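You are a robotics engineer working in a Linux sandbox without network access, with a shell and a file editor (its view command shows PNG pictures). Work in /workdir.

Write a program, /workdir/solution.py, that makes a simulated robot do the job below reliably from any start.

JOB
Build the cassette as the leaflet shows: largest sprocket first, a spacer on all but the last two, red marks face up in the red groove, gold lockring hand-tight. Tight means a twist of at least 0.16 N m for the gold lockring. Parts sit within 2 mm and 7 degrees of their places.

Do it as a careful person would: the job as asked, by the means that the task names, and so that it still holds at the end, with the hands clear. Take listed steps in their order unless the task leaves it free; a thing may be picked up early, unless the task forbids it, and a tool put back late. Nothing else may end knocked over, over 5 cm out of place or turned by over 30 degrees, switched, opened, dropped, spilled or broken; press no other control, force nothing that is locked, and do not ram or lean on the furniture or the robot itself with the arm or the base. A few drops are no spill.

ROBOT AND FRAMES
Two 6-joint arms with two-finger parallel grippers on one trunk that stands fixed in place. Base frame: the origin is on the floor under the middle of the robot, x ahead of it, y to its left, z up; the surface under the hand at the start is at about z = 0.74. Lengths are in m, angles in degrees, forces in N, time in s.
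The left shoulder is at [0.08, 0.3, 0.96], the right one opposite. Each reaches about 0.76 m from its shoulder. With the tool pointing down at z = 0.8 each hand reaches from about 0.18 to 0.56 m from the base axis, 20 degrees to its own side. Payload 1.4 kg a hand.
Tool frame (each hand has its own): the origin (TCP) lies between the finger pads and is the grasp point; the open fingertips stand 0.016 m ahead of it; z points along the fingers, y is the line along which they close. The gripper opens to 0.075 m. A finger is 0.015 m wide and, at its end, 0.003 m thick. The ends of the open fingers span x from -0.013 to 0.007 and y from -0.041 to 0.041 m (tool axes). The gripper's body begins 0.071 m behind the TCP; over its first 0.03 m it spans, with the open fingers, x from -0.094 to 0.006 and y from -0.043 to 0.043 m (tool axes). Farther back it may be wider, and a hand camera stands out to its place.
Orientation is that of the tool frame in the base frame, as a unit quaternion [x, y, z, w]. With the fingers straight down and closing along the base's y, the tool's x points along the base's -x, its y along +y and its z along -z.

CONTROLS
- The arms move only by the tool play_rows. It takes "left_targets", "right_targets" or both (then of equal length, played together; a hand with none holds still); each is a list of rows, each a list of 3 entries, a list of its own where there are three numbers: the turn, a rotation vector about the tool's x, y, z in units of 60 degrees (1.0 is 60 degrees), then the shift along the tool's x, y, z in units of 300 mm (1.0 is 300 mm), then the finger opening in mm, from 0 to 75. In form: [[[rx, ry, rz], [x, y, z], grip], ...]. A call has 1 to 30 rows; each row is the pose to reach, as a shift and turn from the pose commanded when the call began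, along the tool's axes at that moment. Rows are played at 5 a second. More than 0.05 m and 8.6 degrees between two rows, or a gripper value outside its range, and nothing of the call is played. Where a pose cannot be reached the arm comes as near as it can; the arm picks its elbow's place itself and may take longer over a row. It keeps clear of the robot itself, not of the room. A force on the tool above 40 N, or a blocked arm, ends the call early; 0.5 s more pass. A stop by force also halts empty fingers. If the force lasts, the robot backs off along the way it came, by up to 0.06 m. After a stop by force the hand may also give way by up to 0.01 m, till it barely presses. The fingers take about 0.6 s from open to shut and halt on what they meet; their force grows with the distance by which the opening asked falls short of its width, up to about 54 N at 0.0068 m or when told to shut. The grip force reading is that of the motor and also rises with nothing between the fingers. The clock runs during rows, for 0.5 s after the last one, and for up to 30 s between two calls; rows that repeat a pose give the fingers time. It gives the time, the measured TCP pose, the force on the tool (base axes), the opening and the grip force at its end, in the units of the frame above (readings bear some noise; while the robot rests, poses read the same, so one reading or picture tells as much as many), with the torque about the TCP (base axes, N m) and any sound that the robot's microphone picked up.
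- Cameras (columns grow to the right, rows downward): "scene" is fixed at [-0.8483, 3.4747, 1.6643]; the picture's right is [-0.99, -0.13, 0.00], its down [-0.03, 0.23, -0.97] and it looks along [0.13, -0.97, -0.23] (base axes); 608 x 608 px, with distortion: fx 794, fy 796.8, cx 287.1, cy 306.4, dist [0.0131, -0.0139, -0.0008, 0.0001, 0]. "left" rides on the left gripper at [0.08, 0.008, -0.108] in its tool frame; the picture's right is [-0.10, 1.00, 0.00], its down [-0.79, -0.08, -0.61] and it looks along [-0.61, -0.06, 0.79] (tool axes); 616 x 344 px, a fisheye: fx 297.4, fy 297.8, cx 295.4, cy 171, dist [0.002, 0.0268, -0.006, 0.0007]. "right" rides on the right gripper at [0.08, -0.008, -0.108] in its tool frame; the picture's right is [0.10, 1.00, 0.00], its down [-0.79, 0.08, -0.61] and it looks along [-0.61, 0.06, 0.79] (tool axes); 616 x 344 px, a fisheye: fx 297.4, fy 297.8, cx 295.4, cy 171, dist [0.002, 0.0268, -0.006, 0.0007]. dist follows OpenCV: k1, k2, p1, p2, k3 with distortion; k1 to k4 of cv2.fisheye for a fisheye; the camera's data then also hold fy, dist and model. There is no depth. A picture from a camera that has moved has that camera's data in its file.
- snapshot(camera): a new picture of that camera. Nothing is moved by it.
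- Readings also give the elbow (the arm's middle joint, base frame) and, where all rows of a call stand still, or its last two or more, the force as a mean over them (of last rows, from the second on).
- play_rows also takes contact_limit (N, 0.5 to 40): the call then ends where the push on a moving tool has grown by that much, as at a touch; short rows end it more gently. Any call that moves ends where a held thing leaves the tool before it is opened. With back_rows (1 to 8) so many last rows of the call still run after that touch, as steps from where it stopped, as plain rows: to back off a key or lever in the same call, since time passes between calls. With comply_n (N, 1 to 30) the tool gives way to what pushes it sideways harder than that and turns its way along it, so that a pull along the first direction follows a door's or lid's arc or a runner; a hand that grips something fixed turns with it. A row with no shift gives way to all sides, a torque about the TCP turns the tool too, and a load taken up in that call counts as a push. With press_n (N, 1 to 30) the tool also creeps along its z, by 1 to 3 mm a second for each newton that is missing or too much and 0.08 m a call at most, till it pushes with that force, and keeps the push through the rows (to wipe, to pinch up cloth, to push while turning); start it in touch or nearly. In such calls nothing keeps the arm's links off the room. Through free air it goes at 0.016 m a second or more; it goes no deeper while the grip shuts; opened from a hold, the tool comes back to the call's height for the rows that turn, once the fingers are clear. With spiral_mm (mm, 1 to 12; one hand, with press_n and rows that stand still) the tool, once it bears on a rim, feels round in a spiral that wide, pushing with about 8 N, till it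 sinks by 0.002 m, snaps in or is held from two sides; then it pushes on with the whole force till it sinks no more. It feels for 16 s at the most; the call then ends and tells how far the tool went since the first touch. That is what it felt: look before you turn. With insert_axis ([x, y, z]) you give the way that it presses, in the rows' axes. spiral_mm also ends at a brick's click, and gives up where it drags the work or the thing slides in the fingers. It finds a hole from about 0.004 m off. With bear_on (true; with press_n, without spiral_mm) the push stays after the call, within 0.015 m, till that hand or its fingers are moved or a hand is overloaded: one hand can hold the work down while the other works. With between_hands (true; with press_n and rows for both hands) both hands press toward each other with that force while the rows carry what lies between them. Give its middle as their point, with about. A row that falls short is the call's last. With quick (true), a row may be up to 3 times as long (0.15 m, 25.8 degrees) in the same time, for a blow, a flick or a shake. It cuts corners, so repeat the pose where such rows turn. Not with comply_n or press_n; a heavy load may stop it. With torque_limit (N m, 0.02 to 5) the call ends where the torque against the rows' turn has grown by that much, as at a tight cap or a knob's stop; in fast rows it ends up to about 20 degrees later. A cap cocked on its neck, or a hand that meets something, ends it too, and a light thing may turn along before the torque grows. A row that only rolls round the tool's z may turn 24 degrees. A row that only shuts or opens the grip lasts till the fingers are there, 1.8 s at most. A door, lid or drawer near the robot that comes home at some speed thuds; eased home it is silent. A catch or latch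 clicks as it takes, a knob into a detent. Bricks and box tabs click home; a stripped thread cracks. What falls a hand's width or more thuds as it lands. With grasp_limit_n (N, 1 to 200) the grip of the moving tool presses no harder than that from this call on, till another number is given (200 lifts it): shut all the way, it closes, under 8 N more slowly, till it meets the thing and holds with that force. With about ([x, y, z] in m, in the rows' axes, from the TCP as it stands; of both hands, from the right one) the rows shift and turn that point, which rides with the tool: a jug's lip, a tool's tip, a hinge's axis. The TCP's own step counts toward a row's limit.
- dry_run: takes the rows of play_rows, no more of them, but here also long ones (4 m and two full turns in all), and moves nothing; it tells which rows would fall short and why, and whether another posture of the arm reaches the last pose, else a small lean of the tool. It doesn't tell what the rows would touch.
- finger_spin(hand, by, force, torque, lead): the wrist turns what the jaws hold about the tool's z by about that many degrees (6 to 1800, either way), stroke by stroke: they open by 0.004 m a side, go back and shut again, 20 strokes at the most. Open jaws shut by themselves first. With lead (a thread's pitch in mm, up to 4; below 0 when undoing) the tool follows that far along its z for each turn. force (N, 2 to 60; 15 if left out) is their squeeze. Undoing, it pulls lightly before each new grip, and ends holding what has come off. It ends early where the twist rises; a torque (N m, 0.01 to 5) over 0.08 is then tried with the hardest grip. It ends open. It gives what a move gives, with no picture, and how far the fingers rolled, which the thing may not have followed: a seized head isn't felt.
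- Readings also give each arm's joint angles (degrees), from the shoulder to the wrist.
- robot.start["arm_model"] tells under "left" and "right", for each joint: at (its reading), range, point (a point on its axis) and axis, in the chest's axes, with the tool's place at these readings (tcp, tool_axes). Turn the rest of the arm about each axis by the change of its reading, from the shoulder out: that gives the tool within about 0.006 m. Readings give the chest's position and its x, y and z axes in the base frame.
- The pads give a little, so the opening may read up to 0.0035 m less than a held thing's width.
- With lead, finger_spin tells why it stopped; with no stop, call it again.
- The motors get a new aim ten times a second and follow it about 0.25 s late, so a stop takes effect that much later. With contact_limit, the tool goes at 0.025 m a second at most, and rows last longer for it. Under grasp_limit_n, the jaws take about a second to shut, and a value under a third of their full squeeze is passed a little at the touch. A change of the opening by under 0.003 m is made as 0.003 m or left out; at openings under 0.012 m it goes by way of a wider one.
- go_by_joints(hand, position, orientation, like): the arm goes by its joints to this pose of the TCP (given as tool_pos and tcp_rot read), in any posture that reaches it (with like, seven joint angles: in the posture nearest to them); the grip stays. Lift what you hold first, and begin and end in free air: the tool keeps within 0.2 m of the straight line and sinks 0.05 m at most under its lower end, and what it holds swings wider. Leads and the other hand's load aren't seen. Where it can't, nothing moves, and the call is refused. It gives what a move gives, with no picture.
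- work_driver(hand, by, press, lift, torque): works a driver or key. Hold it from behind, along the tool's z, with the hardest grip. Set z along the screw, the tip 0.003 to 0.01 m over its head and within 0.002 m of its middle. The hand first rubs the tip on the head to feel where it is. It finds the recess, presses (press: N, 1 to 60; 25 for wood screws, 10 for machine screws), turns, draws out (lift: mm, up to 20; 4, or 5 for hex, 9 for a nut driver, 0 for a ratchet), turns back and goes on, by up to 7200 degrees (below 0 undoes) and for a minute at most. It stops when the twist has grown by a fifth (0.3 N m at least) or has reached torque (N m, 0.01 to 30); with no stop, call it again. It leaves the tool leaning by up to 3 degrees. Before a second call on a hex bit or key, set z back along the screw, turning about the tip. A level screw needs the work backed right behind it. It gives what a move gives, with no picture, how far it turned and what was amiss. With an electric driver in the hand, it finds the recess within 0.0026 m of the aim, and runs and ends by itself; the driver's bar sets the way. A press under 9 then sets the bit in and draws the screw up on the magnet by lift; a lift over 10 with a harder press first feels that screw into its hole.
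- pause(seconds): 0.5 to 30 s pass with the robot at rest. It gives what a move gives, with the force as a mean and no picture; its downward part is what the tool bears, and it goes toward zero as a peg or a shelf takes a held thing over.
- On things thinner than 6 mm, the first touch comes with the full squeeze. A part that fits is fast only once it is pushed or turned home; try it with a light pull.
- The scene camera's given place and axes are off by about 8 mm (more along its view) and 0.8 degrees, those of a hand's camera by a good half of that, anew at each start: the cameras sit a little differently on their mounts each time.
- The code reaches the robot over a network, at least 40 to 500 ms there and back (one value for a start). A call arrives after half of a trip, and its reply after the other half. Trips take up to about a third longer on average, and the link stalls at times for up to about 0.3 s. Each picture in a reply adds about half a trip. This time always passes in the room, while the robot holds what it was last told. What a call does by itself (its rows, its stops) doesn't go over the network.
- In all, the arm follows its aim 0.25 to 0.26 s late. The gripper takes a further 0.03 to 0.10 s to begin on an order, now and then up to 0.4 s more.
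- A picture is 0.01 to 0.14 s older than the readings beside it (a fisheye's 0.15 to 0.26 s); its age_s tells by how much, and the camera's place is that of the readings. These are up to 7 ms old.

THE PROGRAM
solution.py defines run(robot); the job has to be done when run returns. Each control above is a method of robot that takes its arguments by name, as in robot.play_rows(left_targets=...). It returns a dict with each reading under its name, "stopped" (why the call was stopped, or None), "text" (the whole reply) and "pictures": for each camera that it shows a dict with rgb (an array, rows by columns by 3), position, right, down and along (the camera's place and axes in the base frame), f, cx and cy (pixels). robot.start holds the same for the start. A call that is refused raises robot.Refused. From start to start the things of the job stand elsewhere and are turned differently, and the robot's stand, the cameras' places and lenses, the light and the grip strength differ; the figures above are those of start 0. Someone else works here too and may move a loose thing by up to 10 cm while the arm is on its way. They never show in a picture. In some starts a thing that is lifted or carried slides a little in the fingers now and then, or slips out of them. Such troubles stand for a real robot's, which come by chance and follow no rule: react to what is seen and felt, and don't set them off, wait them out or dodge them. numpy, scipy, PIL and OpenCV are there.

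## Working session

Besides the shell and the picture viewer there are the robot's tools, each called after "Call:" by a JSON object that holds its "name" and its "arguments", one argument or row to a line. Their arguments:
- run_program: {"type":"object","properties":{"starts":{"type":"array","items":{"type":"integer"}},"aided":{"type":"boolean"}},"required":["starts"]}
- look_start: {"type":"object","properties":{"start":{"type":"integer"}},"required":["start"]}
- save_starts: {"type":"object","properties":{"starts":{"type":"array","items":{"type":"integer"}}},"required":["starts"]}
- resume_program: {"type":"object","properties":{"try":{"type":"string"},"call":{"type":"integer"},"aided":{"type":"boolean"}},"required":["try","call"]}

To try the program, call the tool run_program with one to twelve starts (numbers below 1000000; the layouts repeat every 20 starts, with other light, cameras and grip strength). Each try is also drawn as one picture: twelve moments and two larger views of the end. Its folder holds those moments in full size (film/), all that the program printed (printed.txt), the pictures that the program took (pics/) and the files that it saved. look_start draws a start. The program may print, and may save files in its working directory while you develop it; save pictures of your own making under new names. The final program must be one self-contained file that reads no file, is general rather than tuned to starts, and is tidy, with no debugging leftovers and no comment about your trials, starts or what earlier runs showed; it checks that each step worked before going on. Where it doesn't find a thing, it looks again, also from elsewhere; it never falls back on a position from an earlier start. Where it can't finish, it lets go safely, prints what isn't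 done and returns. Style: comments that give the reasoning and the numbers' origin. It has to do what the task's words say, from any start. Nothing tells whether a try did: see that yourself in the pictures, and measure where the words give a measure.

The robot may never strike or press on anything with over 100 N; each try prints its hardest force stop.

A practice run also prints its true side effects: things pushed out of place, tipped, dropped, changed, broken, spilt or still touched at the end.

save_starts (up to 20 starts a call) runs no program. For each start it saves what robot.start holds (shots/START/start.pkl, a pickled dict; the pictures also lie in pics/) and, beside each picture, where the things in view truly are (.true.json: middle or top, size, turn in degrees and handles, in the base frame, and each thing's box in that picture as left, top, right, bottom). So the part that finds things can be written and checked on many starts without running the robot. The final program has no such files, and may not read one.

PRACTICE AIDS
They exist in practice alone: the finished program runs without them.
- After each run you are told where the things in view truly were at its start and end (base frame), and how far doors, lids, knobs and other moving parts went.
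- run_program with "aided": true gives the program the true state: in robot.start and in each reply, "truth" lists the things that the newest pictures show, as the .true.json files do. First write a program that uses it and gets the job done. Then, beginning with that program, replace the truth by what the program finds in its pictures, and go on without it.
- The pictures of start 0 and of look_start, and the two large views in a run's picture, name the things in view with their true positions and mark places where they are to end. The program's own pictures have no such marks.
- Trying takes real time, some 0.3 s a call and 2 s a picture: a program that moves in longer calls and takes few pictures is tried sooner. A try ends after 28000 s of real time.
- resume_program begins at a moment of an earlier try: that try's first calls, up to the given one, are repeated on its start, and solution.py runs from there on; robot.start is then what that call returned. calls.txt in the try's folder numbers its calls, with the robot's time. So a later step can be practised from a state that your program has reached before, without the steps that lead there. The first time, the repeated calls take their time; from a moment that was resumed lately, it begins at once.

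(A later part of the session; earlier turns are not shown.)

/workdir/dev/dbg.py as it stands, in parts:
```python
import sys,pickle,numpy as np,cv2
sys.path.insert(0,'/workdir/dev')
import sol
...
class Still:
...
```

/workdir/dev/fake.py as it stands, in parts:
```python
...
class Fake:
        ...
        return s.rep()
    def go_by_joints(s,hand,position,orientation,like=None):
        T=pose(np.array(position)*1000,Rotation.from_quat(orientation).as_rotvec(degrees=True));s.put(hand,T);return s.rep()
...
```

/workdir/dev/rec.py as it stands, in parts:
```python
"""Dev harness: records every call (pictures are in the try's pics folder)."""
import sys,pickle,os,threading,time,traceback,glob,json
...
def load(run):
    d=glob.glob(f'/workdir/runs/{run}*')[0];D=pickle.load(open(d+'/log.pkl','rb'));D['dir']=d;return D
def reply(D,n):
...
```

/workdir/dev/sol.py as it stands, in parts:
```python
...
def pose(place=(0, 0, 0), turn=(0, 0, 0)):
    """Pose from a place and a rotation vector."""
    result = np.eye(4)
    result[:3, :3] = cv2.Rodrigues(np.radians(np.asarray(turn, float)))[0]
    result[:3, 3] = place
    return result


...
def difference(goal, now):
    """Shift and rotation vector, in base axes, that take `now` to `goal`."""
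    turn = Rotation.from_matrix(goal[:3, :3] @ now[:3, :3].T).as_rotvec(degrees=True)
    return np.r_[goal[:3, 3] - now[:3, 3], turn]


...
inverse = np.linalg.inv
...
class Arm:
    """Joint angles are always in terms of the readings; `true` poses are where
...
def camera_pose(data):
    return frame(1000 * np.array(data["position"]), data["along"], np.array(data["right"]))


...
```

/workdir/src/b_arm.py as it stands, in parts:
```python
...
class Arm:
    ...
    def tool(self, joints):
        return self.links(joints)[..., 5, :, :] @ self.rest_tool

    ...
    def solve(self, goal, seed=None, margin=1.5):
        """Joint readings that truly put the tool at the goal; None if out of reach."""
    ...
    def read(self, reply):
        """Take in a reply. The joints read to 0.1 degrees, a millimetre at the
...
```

```bash
cd /workdir; grep -v "^left_\|^right_\|^  \|^$" runs/009_start21/log.txt | cut -c1-220 | head -30; echo; grep -v "^left_\|^right_" runs/009_start22/log.txt | sed 's/np.float64//g' | cut -c1-220 | head -40; cat runs/009_start21/calls.txt | tr '\n' ';' | cut -c1-900
```

```text
[1] sync [-0.03  0.   -0.01 -0.01  0.01 -0.  ] time: 1.0
[9] sync [-0.03 -0.02  0.01  0.02  0.01 -0.  ] time: 16.0
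[17] left miss [ 2.7  -1.2   3.29 -0.25 -0.31  0.1 ] lag [ 0.06  0.43 -0.75  0.56  0.18  0.27] F [-0.2  0.2  0.2]
[19] left miss [-0.19 -0.19 -1.32  0.5  -0.08 -0.27] lag [ 0.35  0.68 -0.68  0.44  0.63 -0.17] F [-0.4  0.8 -0.5]
[21] left miss [ 0.22 -1.2   2.28 -0.42 -0.02 -0.07] lag [ 0.08 -0.25 -0.31  0.06  0.28 -0.13] F [ 0.   0.5 -0.3]
[23] left miss [-0.    0.6  -2.61  0.06  0.12  0.05] lag [ 0.26  0.    0.05 -0.43  0.23 -0.17] F [0.3 0.  0.3]
[25] left miss [-1.59 -0.9   0.09 -0.47  0.01  0.17] lag [ 0.14  0.29 -0.15  0.1  -0.13  0.62] F [-0.7  0.1  0.3]
[27] left miss [-0.49  1.11  0.18 -0.44  0.05  0.21] lag [-0.25 -0.27  0.46 -0.67 -0.61 -0.13] F [ 0.6 -0.1 -1. ]
[29] left miss [-2.68 -1.8   0.79  0.46 -0.04 -0.17] lag [ 0.62  0.   -0.03  0.44  0.69  0.5 ] F [-2.2  1.2 -0.5]
[32] left miss [ 1.67  4.61 -1.8   0.14  0.45  0.18] lag [ 0.11 -0.04  0.66 -0.41  0.34 -0.28] F [ 0.5 -0.8 -0.2]
[34] left miss [ 0.99 -1.08  2.3  -0.76 -0.35  0.13] lag [ 0.06 -0.16  0.2   0.28  0.21 -0.17] F [ 0.3 -0.7 -0.1]
[35] Traceback (most recent call last):
Refused: row 1 steps farther than a row can; nothing moved

[1] sync [-0.03  0.   -0.   -0.    0.01 -0.  ] time: 0.9
[9] sync [-0.01  0.   -0.01 -0.01  0.01 -0.  ] time: 13.9
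[17] left miss [-0.61  0.71 -2.39  0.08 -0.06  0.17] lag [ 0.15  0.31 -0.18 -0.02  0.38  0.39] F [-0.5  1.1  0.4]
[19] left miss [-0.52  0.4   0.61  0.05  0.22 -0.29] lag [ 0.11  0.26 -0.27  0.23  0.25 -0.25] F [0.  0.9 0. ]
[21] left miss [ 0.58  0.79  1.21 -0.28 -0.34  0.22] lag [-0.1  -0.32  0.34 -0.65  0.22 -0.2 ] F [ 1.  -1.6 -0.1]
[23] left miss [ 0.18 -0.29  0.01  0.07  0.35 -0.16] lag [ 0.03 -0.19  0.03 -0.22 -0.06 -0.31] F [-0.4  0.1  1. ]
[25] left miss [ 0.69 -0.7   0.91 -0.22  0.03 -0.26] lag [-0.17  0.37 -0.59  0.37 -0.51  0.15] F [-0.9  0.1 -0.3]
[27] left miss [-1.61  1.59 -1.2   0.36  0.17  0.04] lag [-0.23 -0.38  0.29  0.06 -0.26 -0.49] F [ 0.  -0.4  0. ]
[29] left miss [ 0.55 -1.68 -3.7   0.23 -0.19 -0.07] lag [ 0.22  0.49  0.01 -0.41  0.23  0.07] F [ 4.3 -3.   1.5]
[32] left miss [ 0.69  0.21  7.2  -0.67 -0.51  0.24] lag [ 0.15  0.03 -0.08  0.12  0.17 -0.22] F [ 0.6 -0.8  1.2]
[34] left miss [-1.12  1.71 -1.29  0.45  0.35 -0.06] lag [ 0.15 -0.2   0.61 -0.44  0.13 -0.38] F [ 0.4  1.7 -0.2]
[41] step (0, 0, 0) [(1.98), (1.22), (1.2), (1.22), (1.33)] [-0.02 -0.04 -0.07 -0.11 -0.08  0.23] [ 0.1  -0.08  0.32 -0.33  0.02 -0.04] [-0.06 -0.35 -0.01 -0.25 -0.03 -0.24]
[47] step (2, 0, 0) [(1.84), (1.05), (0.87), (0.89), (1.48)] [-0.11 -0.01  0.28 -0.21 -0.25 -0.16] [0.16 0.27 0.2  0.31 0.27 0.42] [ 0.01 -0.24 -0.41 -0.09  0.   -0.22]
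[53] step (0, 2, 0) [(2.24), (2.2), (1.78), (1.33), (1.58)] [ 0.11  0.06  0.14 -0.18 -0.08  0.01] [ 0.05  0.27 -0.04  0.03  0.07 -0.11] [-0.14 -0.22 -0.29  0.11 -0.09  0.02]
[59] step (0, -1, 0) [(1.06), (0.83), (2.25), (1.91), (1.38)] [-0.08  0.03  0.12  0.06 -0.17 -0.07] [ 0.11  0.3  -0.24 -0.02  0.23  0.22] [-0.08 -0.17 -0.8   0.14  0.06  0.02]
[65] step (-1, 0, -1) [(0.65), (0.62), (3.32), (0.89), (0.8)] [-0.01  0.09 -0.04  0.13  0.05 -0.03] [ 0.18  0.31  0.15 -0.03  0.2   0.11] [ 0.13 -0.25 -0.44 -0.14 -0.1   0.07]
[71] step (0, -2, 0) [(1.84), (2.56), (1.94), (1.03), (2.1)] [ 0.17  0.05 -0.18 -0.19  0.29  0.3 ] [ 0.15  0.28 -0.16 -0.12 -0.17  0.2 ] [-0.1  -0.3  -0.12 -0.15 -0.01  0.07]
[77] step (0, 1, 2) [(0.45), (0.81), (1.12), (0.6), (2.26)] [ 0.21 -0.2   0.33 -0.32 -0.14  0.09] [-0.06  0.48 -0.14  0.07 -0.03  0.11] [-0.17 -0.49 -0.3  -0.18 -0.34 -0.38]
[83] step (0, 0, -6) [(0.99), (0.33), (0.89), (0.95), (3.15)] [-0.1   0.05 -0.71  0.56 -0.1  -0.02] [ 0.04  0.3  -0.04 -0.53  0.24  0.04] [-0.02 -0.36 -0.29  0.07 -0.01 -0.05]
[86] right miss [ 2.67  2.11  2.72 -0.08 -0.29 -0.03] lag [ 0.4   0.73 -0.82  0.44  0.52  0.48] F [-1.1 -1.3 -0.4]
[88] right miss [-0.61 -1.09  0.09  0.29  0.07  0.03] lag [ 0.15  0.37 -0.43  0.24  0.2  -0.47] F [ 0.2 -1.5  0.2]
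[90] right miss [-1.62  2.7  -0.9   0.12 -0.22  0.12] lag [ 0.23 -0.29  0.09 -0.28  0.36 -0.02] F [0.2 0.5 0.2]
[92] right miss [ 0.15 -0.21 -0.97 -0.14  0.11  0.39] lag [ 0.05 -0.31  0.36 -0.65  0.09 -0.53] F [ 1.3 -0.7  0. ]
[94] right miss [ 0.89 -2.2  -0.89 -0.12  0.08 -0.12] lag [-0.13  0.47 -0.38  0.21 -0.38  0.23] F [-0.7 -0.9 -0.4]
[96] right miss [-1.63  0.    0.91 -0.    0.66 -0.27] lag [-0.1  -0.4   0.17  0.04 -0.41 -0.12] F [0.8 1.3 0.6]
[98] right miss [-2.41 -0.22 -0.61 -0.39  0.12 -0.16] lag [ 0.24 -0.32  0.96 -0.09  0.55  0.32] F [-2.2 -0.1 -1.4]
[101] right miss [ 1.59  0.3   2.3   0.19 -0.03  0.36] lag [ 0.06  0.13 -1.14  0.59  0.1  -0.46] F [ 0.8 -0.2 -0.1]
[103] right miss [-2.05 -3.34 -6.79 -1.09  0.36  0.07] lag [ 0.09  0.13  0.71 -0.11  0.38  0.35] F [1.4 0.  0.5]
1 1.0 s go_by_joints;2 5.0 s play_rows;3 5.4 s snapshot;4 9.6 s play_rows;5 10.1 s snapshot;6 12.4 s play_rows;7 14.2 s play_rows;8 14.7 s snapshot;9 16.0 s go_by_joints;10 20.0 s play_rows;11 20.4 s snapshot;12 24.6 s play_rows;13 25.1 s snapshot;14 27.5 s play_rows;15 29.3 s play_rows;16 29.7 s snapshot;17 34.1 s play_rows;18 34.6 s snapshot;19 37.0 s play_rows;20 37.4 s snapshot;21 39.6 s play_rows;22 40.1 s snapshot;23 43.3 s play_rows;24 43.7 s snapshot;25 47.5 s play_rows;26 48.0 s snapshot;27 50.5 s play_rows;28 51.0 s snapshot;29 55.2 s play_rows;30 55.6 s snapshot;31 62.9 s play_rows;32 64.0 s play_rows;33 64.5 s snapshot;34 68.8 s play_rows;35 69.3 s snapshot;
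```

```bash
cd /workdir; cat > /tmp/r.py <<'E'
import sys;sys.path.insert(0,'/workdir/dev')
from dbg import *
import rec
D=rec.load('009_start26');st=rec.reply(D,0);a=Arm(Still(st),'left');cmd=None;q0=None
for n,(name,kw,r) in enumerate(D['log']):
    if name=='go_by_joints' and kw['hand']=='left':cmd=pose(np.array(kw['position'])*1000,Rotation.from_quat(kw['orientation']).as_rotvec(degrees=True))
    if name=='play_rows' and 'left_targets' in kw:
        t,s,g=kw['left_targets'][-1];cmd=cmd@pose(np.array(s)*300,np.array(t)*60);a.read(r)
        if 33<n<80:
            qc=a.solve(cmd,margin=-3)
            if q0 is None:q0=qc;T0=cmd
            print(n,'cmd',qc-q0,'read',a.joints-q0,'dT',difference(cmd,T0)[:3].round(1),difference(a.tool(a.joints),T0)[:3].round(1),r['left_contact_force'])
    if name=='snapshot' and kw['camera']=='left' and 33<n<80:
        T=camera_pose(r['pictures']['left'])@inverse(a.given_mount);print('   cam-derived',' '*36,a.solve(T)-q0,difference(T,a.tool(a.joints)))
E
python /tmp/r.py
```

```text
34 cmd [0. 0. 0. 0. 0. 0.] read [-0.15 -0.11 -0.19 -0.17 -0.34  0.38] dT [0. 0. 0.] [0.8 0.5 0.6] [0.7, 0.7, -0.2]
   cam-derived                                      [ 0.05 -0.3   0.32 -0.1  -0.45  0.71] [-2.13  0.44 -0.75  0.05  0.11 -0.01]
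36 cmd [-23.33 -27.93  17.58 -46.73 -49.25 115.71] read [-23.16 -27.99  17.28 -46.4  -49.07 115.61] dT [39.4 24.1 29.4] [38.8 23.5 31.1] [0.1, -0.1, -0.3]
37 cmd [-22.89 -28.09  17.68 -47.31 -48.45 115.18] read [-22.86 -27.99  17.49 -46.93 -48.47 115.21] dT [39.9 22.5 31.6] [39.3 22.5 31.1] [-0.6, 0.4, 0.7]
38 cmd [-23.21 -28.13  17.33 -47.37 -48.98 115.66] read [-23.14 -27.95  17.37 -46.93 -48.88 115.41] dT [41.7 22.2 34.2] [40.3 23.  31.5] [-0.4, 0.5, 0.1]
39 cmd [-23.07 -28.22  17.57 -47.43 -48.78 115.8 ] read [-23.06 -28.01  17.4  -46.92 -48.87 115.41] dT [40.7 22.1 33.5] [39.8 22.6 31.7] [-0.4, -0.7, -0.1]
40 cmd [-23.05 -28.24  17.56 -47.5  -48.7  115.95] read [-23.1  -28.01  17.39 -46.93 -48.86 115.91] dT [40.9 21.8 34. ] [39.9 22.5 31.8] [-0.2, -0.5, 0.0]
41 cmd [-23.   -28.26  17.55 -47.57 -48.64 115.52] read [-23.08 -28.01  17.39 -46.92 -48.87 115.81] dT [41.1 21.8 34.4] [39.8 22.4 31.8] [-0.2, 0.0, -0.1]
   cam-derived                                      [-22.98 -28.15  17.47 -46.85 -48.77 115.77] [-0.77 -0.02  0.52  0.08 -0.05 -0.05]
43 cmd [-23.28 -27.61  16.88 -46.73 -49.01 115.15] read [-23.13 -27.97  17.4  -47.   -48.88 115.11] dT [41.9 23.1 31.5] [40.4 23.1 31.6] [-0.8, 0.3, -0.1]
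44 cmd [-23.35 -27.31  16.4  -46.64 -49.04 115.48] read [-23.25 -27.64  16.87 -47.03 -48.87 115.51] dT [43.5 22.4 32.1] [42.8 22.4 32.6] [-1.7, 0.6, 0.0]
45 cmd [-23.13 -27.92  17.09 -46.51 -49.07 115.48] read [-23.1  -27.66  17.01 -46.59 -48.85 115.5 ] dT [39.6 22.7 32.1] [40.4 22.6 30.8] [0.2, -0.9, 0.1]
46 cmd [-23.31 -27.93  16.45 -47.55 -49.13 115.41] read [-23.24 -27.68  16.8  -47.13 -49.08 115.51] dT [45.3 20.5 39. ] [42.9 21.4 33.6] [-0.3, 0.4, 0.3]
47 cmd [-23.23 -27.91  17.   -46.83 -48.68 115.33] read [-23.15 -27.83  17.25 -47.16 -48.78 115.41] dT [41.9 23.7 33.5] [41.6 22.6 31.9] [0.6, -1.4, 0.5]
   cam-derived                                      [-23.11 -28.03  17.38 -47.07 -48.76 115.39] [-0.91  0.33  0.49  0.04  0.01 -0.04]
49 cmd [-23.51 -28.19  17.02 -46.7  -49.12 115.19] read [-23.26 -27.83  17.02 -46.69 -48.87 115.31] dT [42.  25.1 35.2] [41.3 23.7 32.3] [-0.4, 0.0, -0.7]
50 cmd [-23.69 -28.29  17.26 -47.44 -49.32 115.15] read [-23.56 -27.9   17.23 -47.39 -49.17 115.31] dT [43.8 25.  36.1] [43.6 24.2 33. ] [0.5, -1.1, 0.5]
51 cmd [-23.52 -28.33  17.3  -47.03 -48.98 115.11] read [-23.55 -27.98  17.26 -47.03 -49.17 115.21] dT [42.3 25.6 35.3] [42.4 25.  32.6] [-0.2, -0.5, 0.2]
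52 cmd [-23.4  -27.61  17.31 -47.03 -48.88 115.23] read [-23.4  -27.81  17.22 -46.9  -48.86 115.21] dT [42.2 24.6 29.3] [42.  24.8 31.3] [-0.5, 0.7, -0.8]
53 cmd [-23.57 -28.28  17.31 -47.07 -49.22 115.3 ] read [-23.47 -27.89  17.29 -47.03 -49.07 115.31] dT [42.2 25.1 34.9] [42.1 24.6 31.7] [0.8, -1.5, 1.1]
   cam-derived                                      [-23.41 -28.15  17.5  -47.01 -49.03 115.27] [-1.03  0.27  0.65  0.03 -0.05 -0.06]
55 cmd [-23.33 -27.6   16.75 -46.97 -49.01 115.34] read [-23.32 -27.71  16.5  -46.52 -48.95 115.3 ] dT [43.2 22.6 32.9] [42.6 23.1 34.4] [1.2, 0.0, 0.3]
56 cmd [-23.33 -28.19  17.1  -47.01 -49.14 115.39] read [-23.26 -27.84  17.19 -47.02 -48.97 115.31] dT [41.7 23.2 35.4] [41.6 23.1 32. ] [0.5, -1.1, 0.6]
57 cmd [-23.42 -27.69  17.34 -47.42 -49.16 115.43] read [-23.31 -27.82  17.38 -47.23 -48.96 115.31] dT [42.8 23.2 30.6] [41.9 23.5 31. ] [0.1, -0.5, 0.5]
58 cmd [-23.43 -27.67  17.05 -47.15 -49.19 115.47] read [-23.35 -27.79  17.2  -47.13 -48.98 115.31] dT [43.  23.1 31.8] [42.3 23.5 31.8] [-1.2, 0.6, -0.8]
59 cmd [-23.33 -27.68  16.94 -46.99 -49.2  115.52] read [-23.28 -27.82  17.21 -47.1  -48.96 115.31] dT [42.3 22.4 32.2] [41.9 23.2 31.9] [-0.5, 0.2, -0.6]
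   cam-derived                                      [-23.23 -27.96  17.27 -47.05 -48.95 115.29] [-0.62 -0.04  0.56  0.   -0.03 -0.05]
61 cmd [-23.29 -28.33  17.47 -47.22 -48.99 115.62] read [-23.38 -28.04  17.49 -47.11 -49.16 115.41] dT [41.1 23.5 34.6] [41.1 24.  31.7] [-0.5, 0.0, -0.6]
62 cmd [-23.15 -27.85  17.52 -47.34 -48.76 115.62] read [-23.25 -28.05  17.61 -47.4  -48.87 115.61] dT [41.3 22.7 30.6] [41.3 23.3 31.8] [0.3, 0.0, 0.2]
63 cmd [-23.14 -27.77  17.28 -47.12 -49.15 115.31] read [-23.25 -27.93  17.31 -47.01 -49.17 115.41] dT [40.9 21.8 31. ] [40.8 22.8 31.8] [-0.5, 0.9, -0.4]
64 cmd [-23.13 -28.27  17.46 -47.18 -48.82 115.31] read [-23.19 -28.03  17.59 -47.42 -48.76 115.31] dT [40.7 23.  34.1] [41.4 23.3 31.8] [0.4, -0.4, -0.1]
65 cmd [-23.35 -27.82  17.52 -47.35 -48.91 115.62] read [-23.33 -27.99  17.6  -47.42 -48.98 115.51] dT [42.  23.8 30.4] [41.7 23.6 31.4] [0.1, -0.9, 0.7]
   cam-derived                                      [-23.26 -28.15  17.65 -47.33 -48.95 115.54] [-0.82 -0.09  0.67 -0.01 -0.01 -0.03]
67 cmd [-22.91 -27.54  17.12 -47.04 -48.83 115.69] read [-23.05 -27.7   17.11 -46.81 -48.88 115.61] dT [40.6 20.4 30.1] [40.4 21.8 30.9] [-0.8, 0.2, -0.4]
68 cmd [-22.87 -27.95  17.06 -46.88 -48.72 115.48] read [-23.08 -27.72  17.02 -46.8  -48.87 115.61] dT [40.1 20.9 33.5] [40.8 21.9 31.7] [1.2, 0.0, 0.0]
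69 cmd [-22.8  -27.95  17.25 -47.2  -48.63 115.46] read [-23.08 -27.72  17.02 -46.8  -48.87 115.61] dT [40.3 20.4 33. ] [40.8 21.9 31.7] [-0.4, 0.0, -0.3]
70 cmd [-22.73 -27.94  17.43 -47.51 -48.53 115.43] read [-22.82 -27.76  17.32 -47.18 -48.45 115.6 ] dT [40.5 19.9 32.5] [40.4 21.  31. ] [-0.1, 0.6, 0.9]
71 cmd [-23.02 -27.55  17.2  -47.35 -48.7  115.41] read [-22.97 -27.68  17.29 -47.24 -48.47 115.61] dT [42.  21.3 30.4] [41.4 21.8 30.7] [-0.5, 0.4, 0.5]
   cam-derived                                      [-22.89 -27.89  17.47 -47.22 -48.41 115.61] [-1.04  0.02  0.46  0.03 -0.03 -0.05]
73 cmd [-23.18 -28.1   16.86 -46.83 -49.08 115.3 ] read [-23.04 -27.84  17.06 -47.04 -48.68 115.21] dT [41.4 22.1 35.8] [41.5 22.  33. ] [-0.8, 0.3, 0.4]
74 cmd [-23.26 -28.12  16.74 -46.52 -49.25 115.58] read [-23.11 -27.84  16.9  -46.7  -48.95 115.4 ] dT [40.9 22.5 36. ] [40.9 22.1 33.2] [0.1, -0.3, 0.0]
75 cmd [-23.27 -28.14  17.06 -47.06 -48.93 115.67] read [-23.2  -27.83  16.88 -46.83 -48.96 115.81] dT [42.  22.8 35.5] [41.6 22.1 33.5] [0.8, -0.8, -0.3]
76 cmd [-23.04 -28.18  17.12 -46.54 -48.83 115.58] read [-23.11 -27.98  17.32 -46.82 -48.96 115.61] dT [39.4 22.7 34.2] [39.8 22.6 31.8] [-0.2, 0.7, 0.7]
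77 cmd [-23.27 -27.74  16.79 -46.45 -48.72 115.47] read [-23.14 -27.93  17.12 -46.59 -48.68 115.51] dT [41.6 24.  32.6] [40.3 23.6 32.2] [-1.3, 0.5, 0.3]
   cam-derived                                      [-23.11 -28.11  17.28 -46.61 -48.68 115.45] [-0.62  0.21  0.49  0.01 -0.05 -0.07]
79 cmd [-23.26 -27.61  18.02 -48.3  -49.15 115.46] read [-23.15 -27.82  18.19 -48.23 -48.97 115.51] dT [42.6 21.7 27.5] [41.5 21.9 27.9] [-0.7, -0.5, 0.7]
```

```bash
cd /workdir && ls -la . src dev runs | head -100 && wc -l src/*.py dev/*.py
```

```text
.:
total 44
drwxr-xr-x  9 agent agent 4096 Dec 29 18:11 .
drwxr-xr-x 22 root  root  4096 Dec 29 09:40 ..
drwxr-xr-x  3 agent agent 4096 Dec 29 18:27 dev
drwxr-xr-x  2 agent agent 4096 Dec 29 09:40 pics
drwxr-xr-x 19 agent agent 4096 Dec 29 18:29 runs
drwxr-xr-x 22 agent agent 4096 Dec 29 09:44 shots
-rw-r--r--  1 agent agent 1939 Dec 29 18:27 solution.py
drwxr-xr-x  2 agent agent 4096 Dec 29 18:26 src
drwxr-xr-x  3 agent agent 4096 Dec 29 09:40 start0
drwxr-xr-x  2 agent agent 4096 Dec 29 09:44 view

dev:
total 116
drwxr-xr-x 3 agent agent  4096 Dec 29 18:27 .
drwxr-xr-x 9 agent agent  4096 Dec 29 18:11 ..
drwxr-xr-x 2 agent agent  4096 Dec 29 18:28 __pycache__
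-rw-r--r-- 1 agent agent  4114 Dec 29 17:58 cal1.py
-rw-r--r-- 1 agent agent  1937 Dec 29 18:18 dbg.py
-rw-r--r-- 1 agent agent  3280 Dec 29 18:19 design.py
-rw-r--r-- 1 agent agent  1798 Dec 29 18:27 fake.py
-rw-r--r-- 1 agent agent  3200 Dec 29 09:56 fit0.py
-rw-r--r-- 1 agent agent  1570 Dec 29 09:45 kin.py
-rw-r--r-- 1 agent agent   447 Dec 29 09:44 lay.py
-rw-r--r-- 1 agent agent  5911 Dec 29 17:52 lib0.py
-rw-r--r-- 1 agent agent  1375 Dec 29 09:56 map0.py
-rw-r--r-- 1 agent agent  3097 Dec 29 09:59 map1.py
-rw-r--r-- 1 agent agent  2806 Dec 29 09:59 map2.py
-rw-r--r-- 1 agent agent   792 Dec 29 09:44 montage.py
-rw-r--r-- 1 agent agent  2490 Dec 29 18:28 rec.py
-rw-r--r-- 1 agent agent 38417 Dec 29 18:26 sol.py
-rw-r--r-- 1 agent agent  1915 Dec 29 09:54 vis.py

runs:
total 76
drwxr-xr-x 19 agent agent 4096 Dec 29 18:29 .
drwxr-xr-x  9 agent agent 4096 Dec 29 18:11 ..
drwxr-xr-x  3 agent agent 4096 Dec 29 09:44 002_start1
drwxr-xr-x  4 agent agent 4096 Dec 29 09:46 003_start3
drwxr-xr-x  4 agent agent 4096 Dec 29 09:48 004_start3
drwxr-xr-x  4 agent agent 4096 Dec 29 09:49 005_start3
drwxr-xr-x  4 agent agent 4096 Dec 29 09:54 006_start13
drwxr-xr-x  4 agent agent 4096 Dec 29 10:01 007_start13
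drwxr-xr-x  4 agent agent 4096 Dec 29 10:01 007_start5
drwxr-xr-x  4 agent agent 4096 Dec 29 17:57 008_start13
drwxr-xr-x  4 agent agent 4096 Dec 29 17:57 008_start5
drwxr-xr-x  4 agent agent 4096 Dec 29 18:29 009_start20
drwxr-xr-x  4 agent agent 4096 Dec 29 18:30 009_start21
drwxr-xr-x  4 agent agent 4096 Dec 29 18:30 009_start22
drwxr-xr-x  4 agent agent 4096 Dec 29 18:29 009_start23
drwxr-xr-x  4 agent agent 4096 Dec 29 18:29 009_start24
drwxr-xr-x  4 agent agent 4096 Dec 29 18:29 009_start25
drwxr-xr-x  4 agent agent 4096 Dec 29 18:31 009_start26
drwxr-xr-x  4 agent agent 4096 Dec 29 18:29 009_start27

src:
total 68
drwxr-xr-x 2 agent agent  4096 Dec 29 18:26 .
drwxr-xr-x 9 agent agent  4096 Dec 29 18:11 ..
-rw-r--r-- 1 agent agent  2147 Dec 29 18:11 a_base.py
-rw-r--r-- 1 agent agent   188 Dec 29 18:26 a_const.py
-rw-r--r-- 1 agent agent 10510 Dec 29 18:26 b_arm.py
-rwxr-xr-x 1 agent agent    66 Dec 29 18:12 build.sh
-rw-r--r-- 1 agent agent  5373 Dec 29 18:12 c_pic.py
-rw-r--r-- 1 agent agent  5630 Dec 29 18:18 d_fit.py
-rw-r--r-- 1 agent agent  6033 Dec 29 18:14 f_room.py
-rw-r--r-- 1 agent agent  8536 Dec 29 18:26 g_survey.py
    70 src/a_base.py
    10 src/a_const.py
   212 src/b_arm.py
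   106 src/c_pic.py
   102 src/d_fit.py
   109 src/f_room.py
   160 src/g_survey.py
    69 dev/cal1.py
    36 dev/dbg.py
    52 dev/design.py
    30 dev/fake.py
    59 dev/fit0.py
    34 dev/kin.py
    12 dev/lay.py
   112 dev/lib0.py
    25 dev/map0.py
    48 dev/map1.py
    43 dev/map2.py
    16 dev/montage.py
    47 dev/rec.py
   769 dev/sol.py
    35 dev/vis.py
  2156 total
```

```bash
cd /workdir && cat src/a_base.py src/a_const.py src/b_arm.py src/build.sh
```

```text
import cv2
import numpy as np
from scipy.optimize import least_squares
from scipy.spatial.transform import Rotation

# ---------------------------------------------------------------------------
# Poses: 4 x 4 matrices, lengths in mm, angles in degrees
# ---------------------------------------------------------------------------

UP = np.array([0.0, 0.0, 1.0])


class Trouble(Exception):
    """A step did not work; the text says what was seen or felt."""


def unit(vector):
    vector = np.asarray(vector, float)
    return vector / np.linalg.norm(vector, axis=-1, keepdims=True)


def pose(place=(0, 0, 0), turn=(0, 0, 0)):
    """Pose from a place and a rotation vector."""
    result = np.eye(4)
    result[:3, :3] = cv2.Rodrigues(np.radians(np.asarray(turn, float)))[0]
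    result[:3, 3] = place
    return result


def frame(place, z_axis, x_hint):
    """Pose with the given z axis and its x axis as near to the hint as can be."""
    z_axis = unit(z_axis)
    x_axis = unit(x_hint - z_axis * (z_axis @ x_hint))
    result = pose(place)
    result[:3, :3] = np.c_[x_axis, np.cross(z_axis, x_axis), z_axis]
    return result


def placed(where, points):
    return np.asarray(points, float) @ where[:3, :3].T + where[:3, 3]


def moved(where, shift=(0, 0, 0), turn=(0, 0, 0), about=None):
    """The pose turned about a point (its own origin if none) and shifted, in base axes."""
    about = where[:3, 3] if about is None else np.asarray(about, float)
    return pose(about + shift, turn) @ pose(-about) @ where


def difference(goal, now):
    """Shift and rotation vector, in base axes, that take `now` to `goal`."""
    turn = Rotation.from_matrix(goal[:3, :3] @ now[:3, :3].T).as_rotvec(degrees=True)
    return np.r_[goal[:3, 3] - now[:3, 3], turn]


def level(azimuth):
    """Level unit vector(s) at an azimuth."""
    angle = np.radians(azimuth)
    return np.stack([np.cos(angle), np.sin(angle), 0 * angle], -1)


def azimuth(vector):
    return np.degrees(np.arctan2(vector[1], vector[0]))


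def wrapped(angle, period=360):
    return (angle + period / 2) % period - period / 2


norm = np.linalg.norm
inverse = np.linalg.inv


TABLE_Z = 740
TIP_Z = 16
SLACK = np.array([0.15, 0.08, 0.08, 0.15, 0.15, 0.2])
PEG_RADIUS = 15.0
CAP_RADIUS = 8.0
HUB_ABOVE_PEGS = 153.5
TRIANGLE_ABOVE_PEGS = 2.5
LOCKRING_RADIUS = 19.5


# ---------------------------------------------------------------------------
# One arm: its model, and motion that makes up for the joints' friction
# ---------------------------------------------------------------------------

# How far each joint stays behind its command when it comes to rest after a
# move up or down (command less reading, read off the robot). The values are
# only a first guess: every move measures them anew.
LAG_UP = np.array([0.15, 0.35, 0.15, 0.3, 0.25, 0.25])
LAG_DOWN = np.array([-0.1, -0.25, -0.3, -0.3, -0.2, -0.2])
# play_rows allows 50 mm and 8.6 degrees a row, and 30 rows a call.
ROW_MM, ROW_DEGREES, ROWS = 40, 7.5, 30
OPEN = 75
HAND_CENTRE = (-35, 0, -90)     # about where the hand's weight acts, tool axes


class Arm:
    """Joint angles are always in terms of the readings; `true` poses are where
    the hand really is, going by the errors that the survey has measured."""

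    def __init__(self, robot, side):
        self.robot, self.side = robot, side
        self.outward = 1 if side == "left" else -1
        model = robot.start["arm_model"][side]
        limits = np.array(model["range"], float)
        self.real = limits[:, 1] > limits[:, 0]          # the list holds one dummy joint
        self.low, self.high = limits[self.real].T
        # The elbow is straight at 14 degrees; short of that the hand can still be steered.
        self.low[2] = 19
        chest = 1000 * np.array(robot.start["chest position"])
        self.rest = np.array(model["at"], float)[self.real]
        self.points = 1000 * np.array(model["point"])[self.real] + chest
        self.axes = unit(np.array(model["axis"])[self.real])
        self.cross = np.cross(np.eye(3), self.axes[:, None])
        tool_axes = np.array(model["tool_axes"])
        self.rest_tool = frame(1000 * np.array(model["tcp"]) + chest, tool_axes[2], tool_axes[0])
        self.offset = np.zeros(6)       # true less read joint angles
        self.play = np.zeros(6)         # slack that the hand's weight takes up
        self.focal = 1.0                # true over given focal length
        self.lag = {1: LAG_UP.copy(), -1: LAG_DOWN.copy()}
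        self.grip = OPEN
        self.read(robot.start)
        self.given_mount = inverse(self.tool(self.joints)) @ camera_pose(robot.start["pictures"][side])
        self.mount = self.finger_mount = self.given_mount.copy()
        self.command = self.joints.copy()
        self.command_known = False

    # --- model

    def links(self, joints):
        """How each link has moved from the model's posture; takes stacks of postures."""
        angle = np.radians(joints - self.rest)[..., None, None]
        turns = np.eye(3) + np.sin(angle) * self.cross + (1 - np.cos(angle)) * self.cross @ self.cross
        links = np.zeros(turns.shape[:-2] + (4, 4))
        links[..., :3, :3], links[..., 3, 3] = turns, 1
        links[..., :3, 3] = self.points - (turns @ self.points[:, :, None])[..., 0]
        for i in range(1, 6):
            links[..., i, :, :] = links[..., i - 1, :, :] @ links[..., i, :, :]
        return links

    def tool(self, joints):
        return self.links(joints)[..., 5, :, :] @ self.rest_tool

    def hinges(self, joints):
        """Points on the joints' axes, the axes, and the tool's pose."""
        links = self.links(joints)
        turns = links[..., :3, :3]
        points = (turns @ self.points[:, :, None])[..., 0] + links[..., :3, 3]
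        return points, (turns @ self.axes[:, :, None])[..., 0], links[..., 5, :, :] @ self.rest_tool

    def jacobian(self, joints):
        points, axes, tool = self.hinges(joints)
        return np.vstack([np.radians(np.cross(axes, tool[:3, 3] - points)).T, axes.T]), tool

    def weight_side(self, joints):
        """For each joint, -1 to 1: the side of its slack on which the hand's weight lays it."""
        points, axes, tool = self.hinges(joints)
        centre = tool[..., None, :3, :3] @ np.array(HAND_CENTRE, float) + tool[..., None, :3, 3]
        lever = (np.cross(centre - points, -UP) * axes).sum(-1)
        return np.tanh(lever / 5)

    def errors(self, joints):
        return self.offset + self.play * self.weight_side(joints)

    def true(self, joints=None):
        joints = self.joints if joints is None else joints
        return self.tool(joints + self.errors(joints))

    def solve(self, goal, seed=None, margin=1.5):
        """Joint readings that truly put the tool at the goal; None if out of reach."""
        joints = np.array(self.joints if seed is None else seed, float)
        weights = np.array([1, 1, 1, 3, 3, 3.0])          # a degree counts as 3 mm
        for _ in range(60):
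            jacobian, tool = self.jacobian(joints + self.errors(joints))
            miss = difference(goal, tool) * weights
            if norm(miss) < 0.01:
                return joints
            jacobian *= weights[:, None]
            step = np.linalg.solve(jacobian.T @ jacobian + 1e-3 * norm(miss) * np.eye(6), jacobian.T @ miss)
            joints = np.clip(joints + step * min(1, 20 / abs(step).max()), self.low + margin, self.high - margin)
        return None

    # --- readings

    def read(self, reply):
        """Take in a reply. The joints read to 0.1 degrees, a millimetre at the
        hand, so they are refined with the tool's place, which reads to 0.1 mm."""
        side = self.side
        rough = np.array(reply[side + "_joint angles"], float)[self.real]
        jacobian, tool = self.jacobian(rough)
        miss = 1000 * np.array(reply[side + "_tool_pos"]) - tool[:3, 3]
        shifts = jacobian[:3]
        self.joints = rough + shifts.T @ np.linalg.solve(shifts @ shifts.T + 2 * np.eye(3), miss)
        self.opening = 1000 * reply[side + "_opening"]
        self.force = np.array(reply[side + "_contact_force"], float)
        self.torque = np.array(reply[side + "_ft_torque"], float)

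    # --- motion

    def synchronise(self):
        """Rows count from the commanded pose, which can't be read. At the start
        and after a stop, an absolute move to where the hand stands fixes it."""
        tool = self.tool(self.joints)
        like = np.zeros(len(self.real))
        like[self.real] = self.joints
        self.command, self.command_known = self.joints.copy(), True
        self.read(self.robot.go_by_joints(
            hand=self.side, position=(tool[:3, 3] / 1000).tolist(),
            orientation=Rotation.from_matrix(tool[:3, :3]).as_quat().tolist(), like=like.tolist()))

    def play_commands(self, commands, **options):
        """Play joint commands, one to a row. Tells whether all were played."""
        for first in range(0, len(commands), ROWS):
            batch = commands[first:first + ROWS]
            steps = inverse(self.tool(self.command)) @ self.tool(np.array(batch))
            turns = Rotation.from_matrix(steps[:, :3, :3]).as_rotvec(degrees=True)
            rows = [[(turn / 60).tolist(), (step[:3, 3] / 300).tolist(), float(self.grip)]
                    for turn, step in zip(turns, steps)]
            reply = self.robot.play_rows(**{self.side + "_targets": rows}, **options)
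            self.read(reply)
            self.command = batch[-1]
            if reply["stopped"]:
                self.command, self.command_known = self.joints.copy(), False
                return False
        return True

    def follow(self, path, speed=ROW_MM, rest=2, **options):
        """Go through the postures at `speed` mm a row, then rest for some rows.

        Each joint's command leads by the lag for the way that it has to turn, so
        that all joints set off together and end on their marks."""
        if not self.command_known:
            self.synchronise()
        commands, here = [], self.joints
        lead = self.command - self.joints
        ways = np.zeros(6)
        for posture in path:
            change = posture - here
            ways = np.where(abs(change) > 0.015, np.sign(change), ways)
            lead = np.where(ways > 0, self.lag[1], np.where(ways < 0, self.lag[-1], lead))
            tools = self.tool(here + np.linspace(0, 1, 21)[:, None] * change)
            shift = norm(np.diff(tools[:, :3, 3], axis=0), axis=1).max()
            turn = Rotation.from_matrix(tools[1:, :3, :3] @ inverse(tools[:-1, :3, :3])).magnitude().max()
            count = int(20 * max(shift / speed, np.degrees(turn) / ROW_DEGREES * ROW_MM / max(speed, 10))) + 1
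            commands += [here + change * k / count + lead for k in range(1, count + 1)]
            here = posture
        if not self.play_commands(commands + commands[-1:] * rest, **options):
            return False
        lag = self.command - self.joints
        for way in (1, -1):
            # More than about a degree is no friction but a push from outside.
            self.lag[way] = np.where((ways == way) & (abs(lag) < 1.2), lag, self.lag[way])
        return True

    def settle(self, posture, within=0.4, rounds=5):
        """Repeat the move until the readings are within so many mm of the posture."""
        goal = self.tool(posture)
        for _ in range(rounds):
            miss = difference(goal, self.tool(self.joints))
            if norm(miss[:3]) < within and norm(miss[3:]) < max(within, 0.5):
                return True
            self.follow([posture])
        return False

    def line(self, goal):
        """Postures along the straight line to a true pose; None if it leaves the arm's reach."""
        start, path = self.true(), [self.joints]
        way = difference(goal, start)
        count = int(max(norm(way[:3]) / 8, norm(way[3:]) / 4)) + 1
        for k in range(1, count + 1):
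            path.append(self.solve(moved(start, way[:3] * k / count, way[3:] * k / count), path[-1], margin=0.7))
            if path[-1] is None:
                return None
        return path[1:]

    def slide(self, goal, speed=8, within=None, **options):
        """Move straight to a true pose."""
        path = self.line(goal)
        if path is None:
            raise Trouble(f"the {self.side} hand can't reach {goal[:3, 3].round()}")
        if not self.follow(path, speed, **options):
            raise Trouble(f"the {self.side} hand met something at {self.true()[:3, 3].round()}")
        if within:
            self.settle(path[-1], within)

    def set_grip(self, opening, **options):
        self.grip = opening
        self.follow([self.joints], rest=3, **options)

    def look(self):
        return Picture(self, self.robot.snapshot(camera=self.side)["pictures"][self.side])
#!/bin/bash
cd /workdir/src; cat [a-z]_*.py > /workdir/dev/sol.py
```

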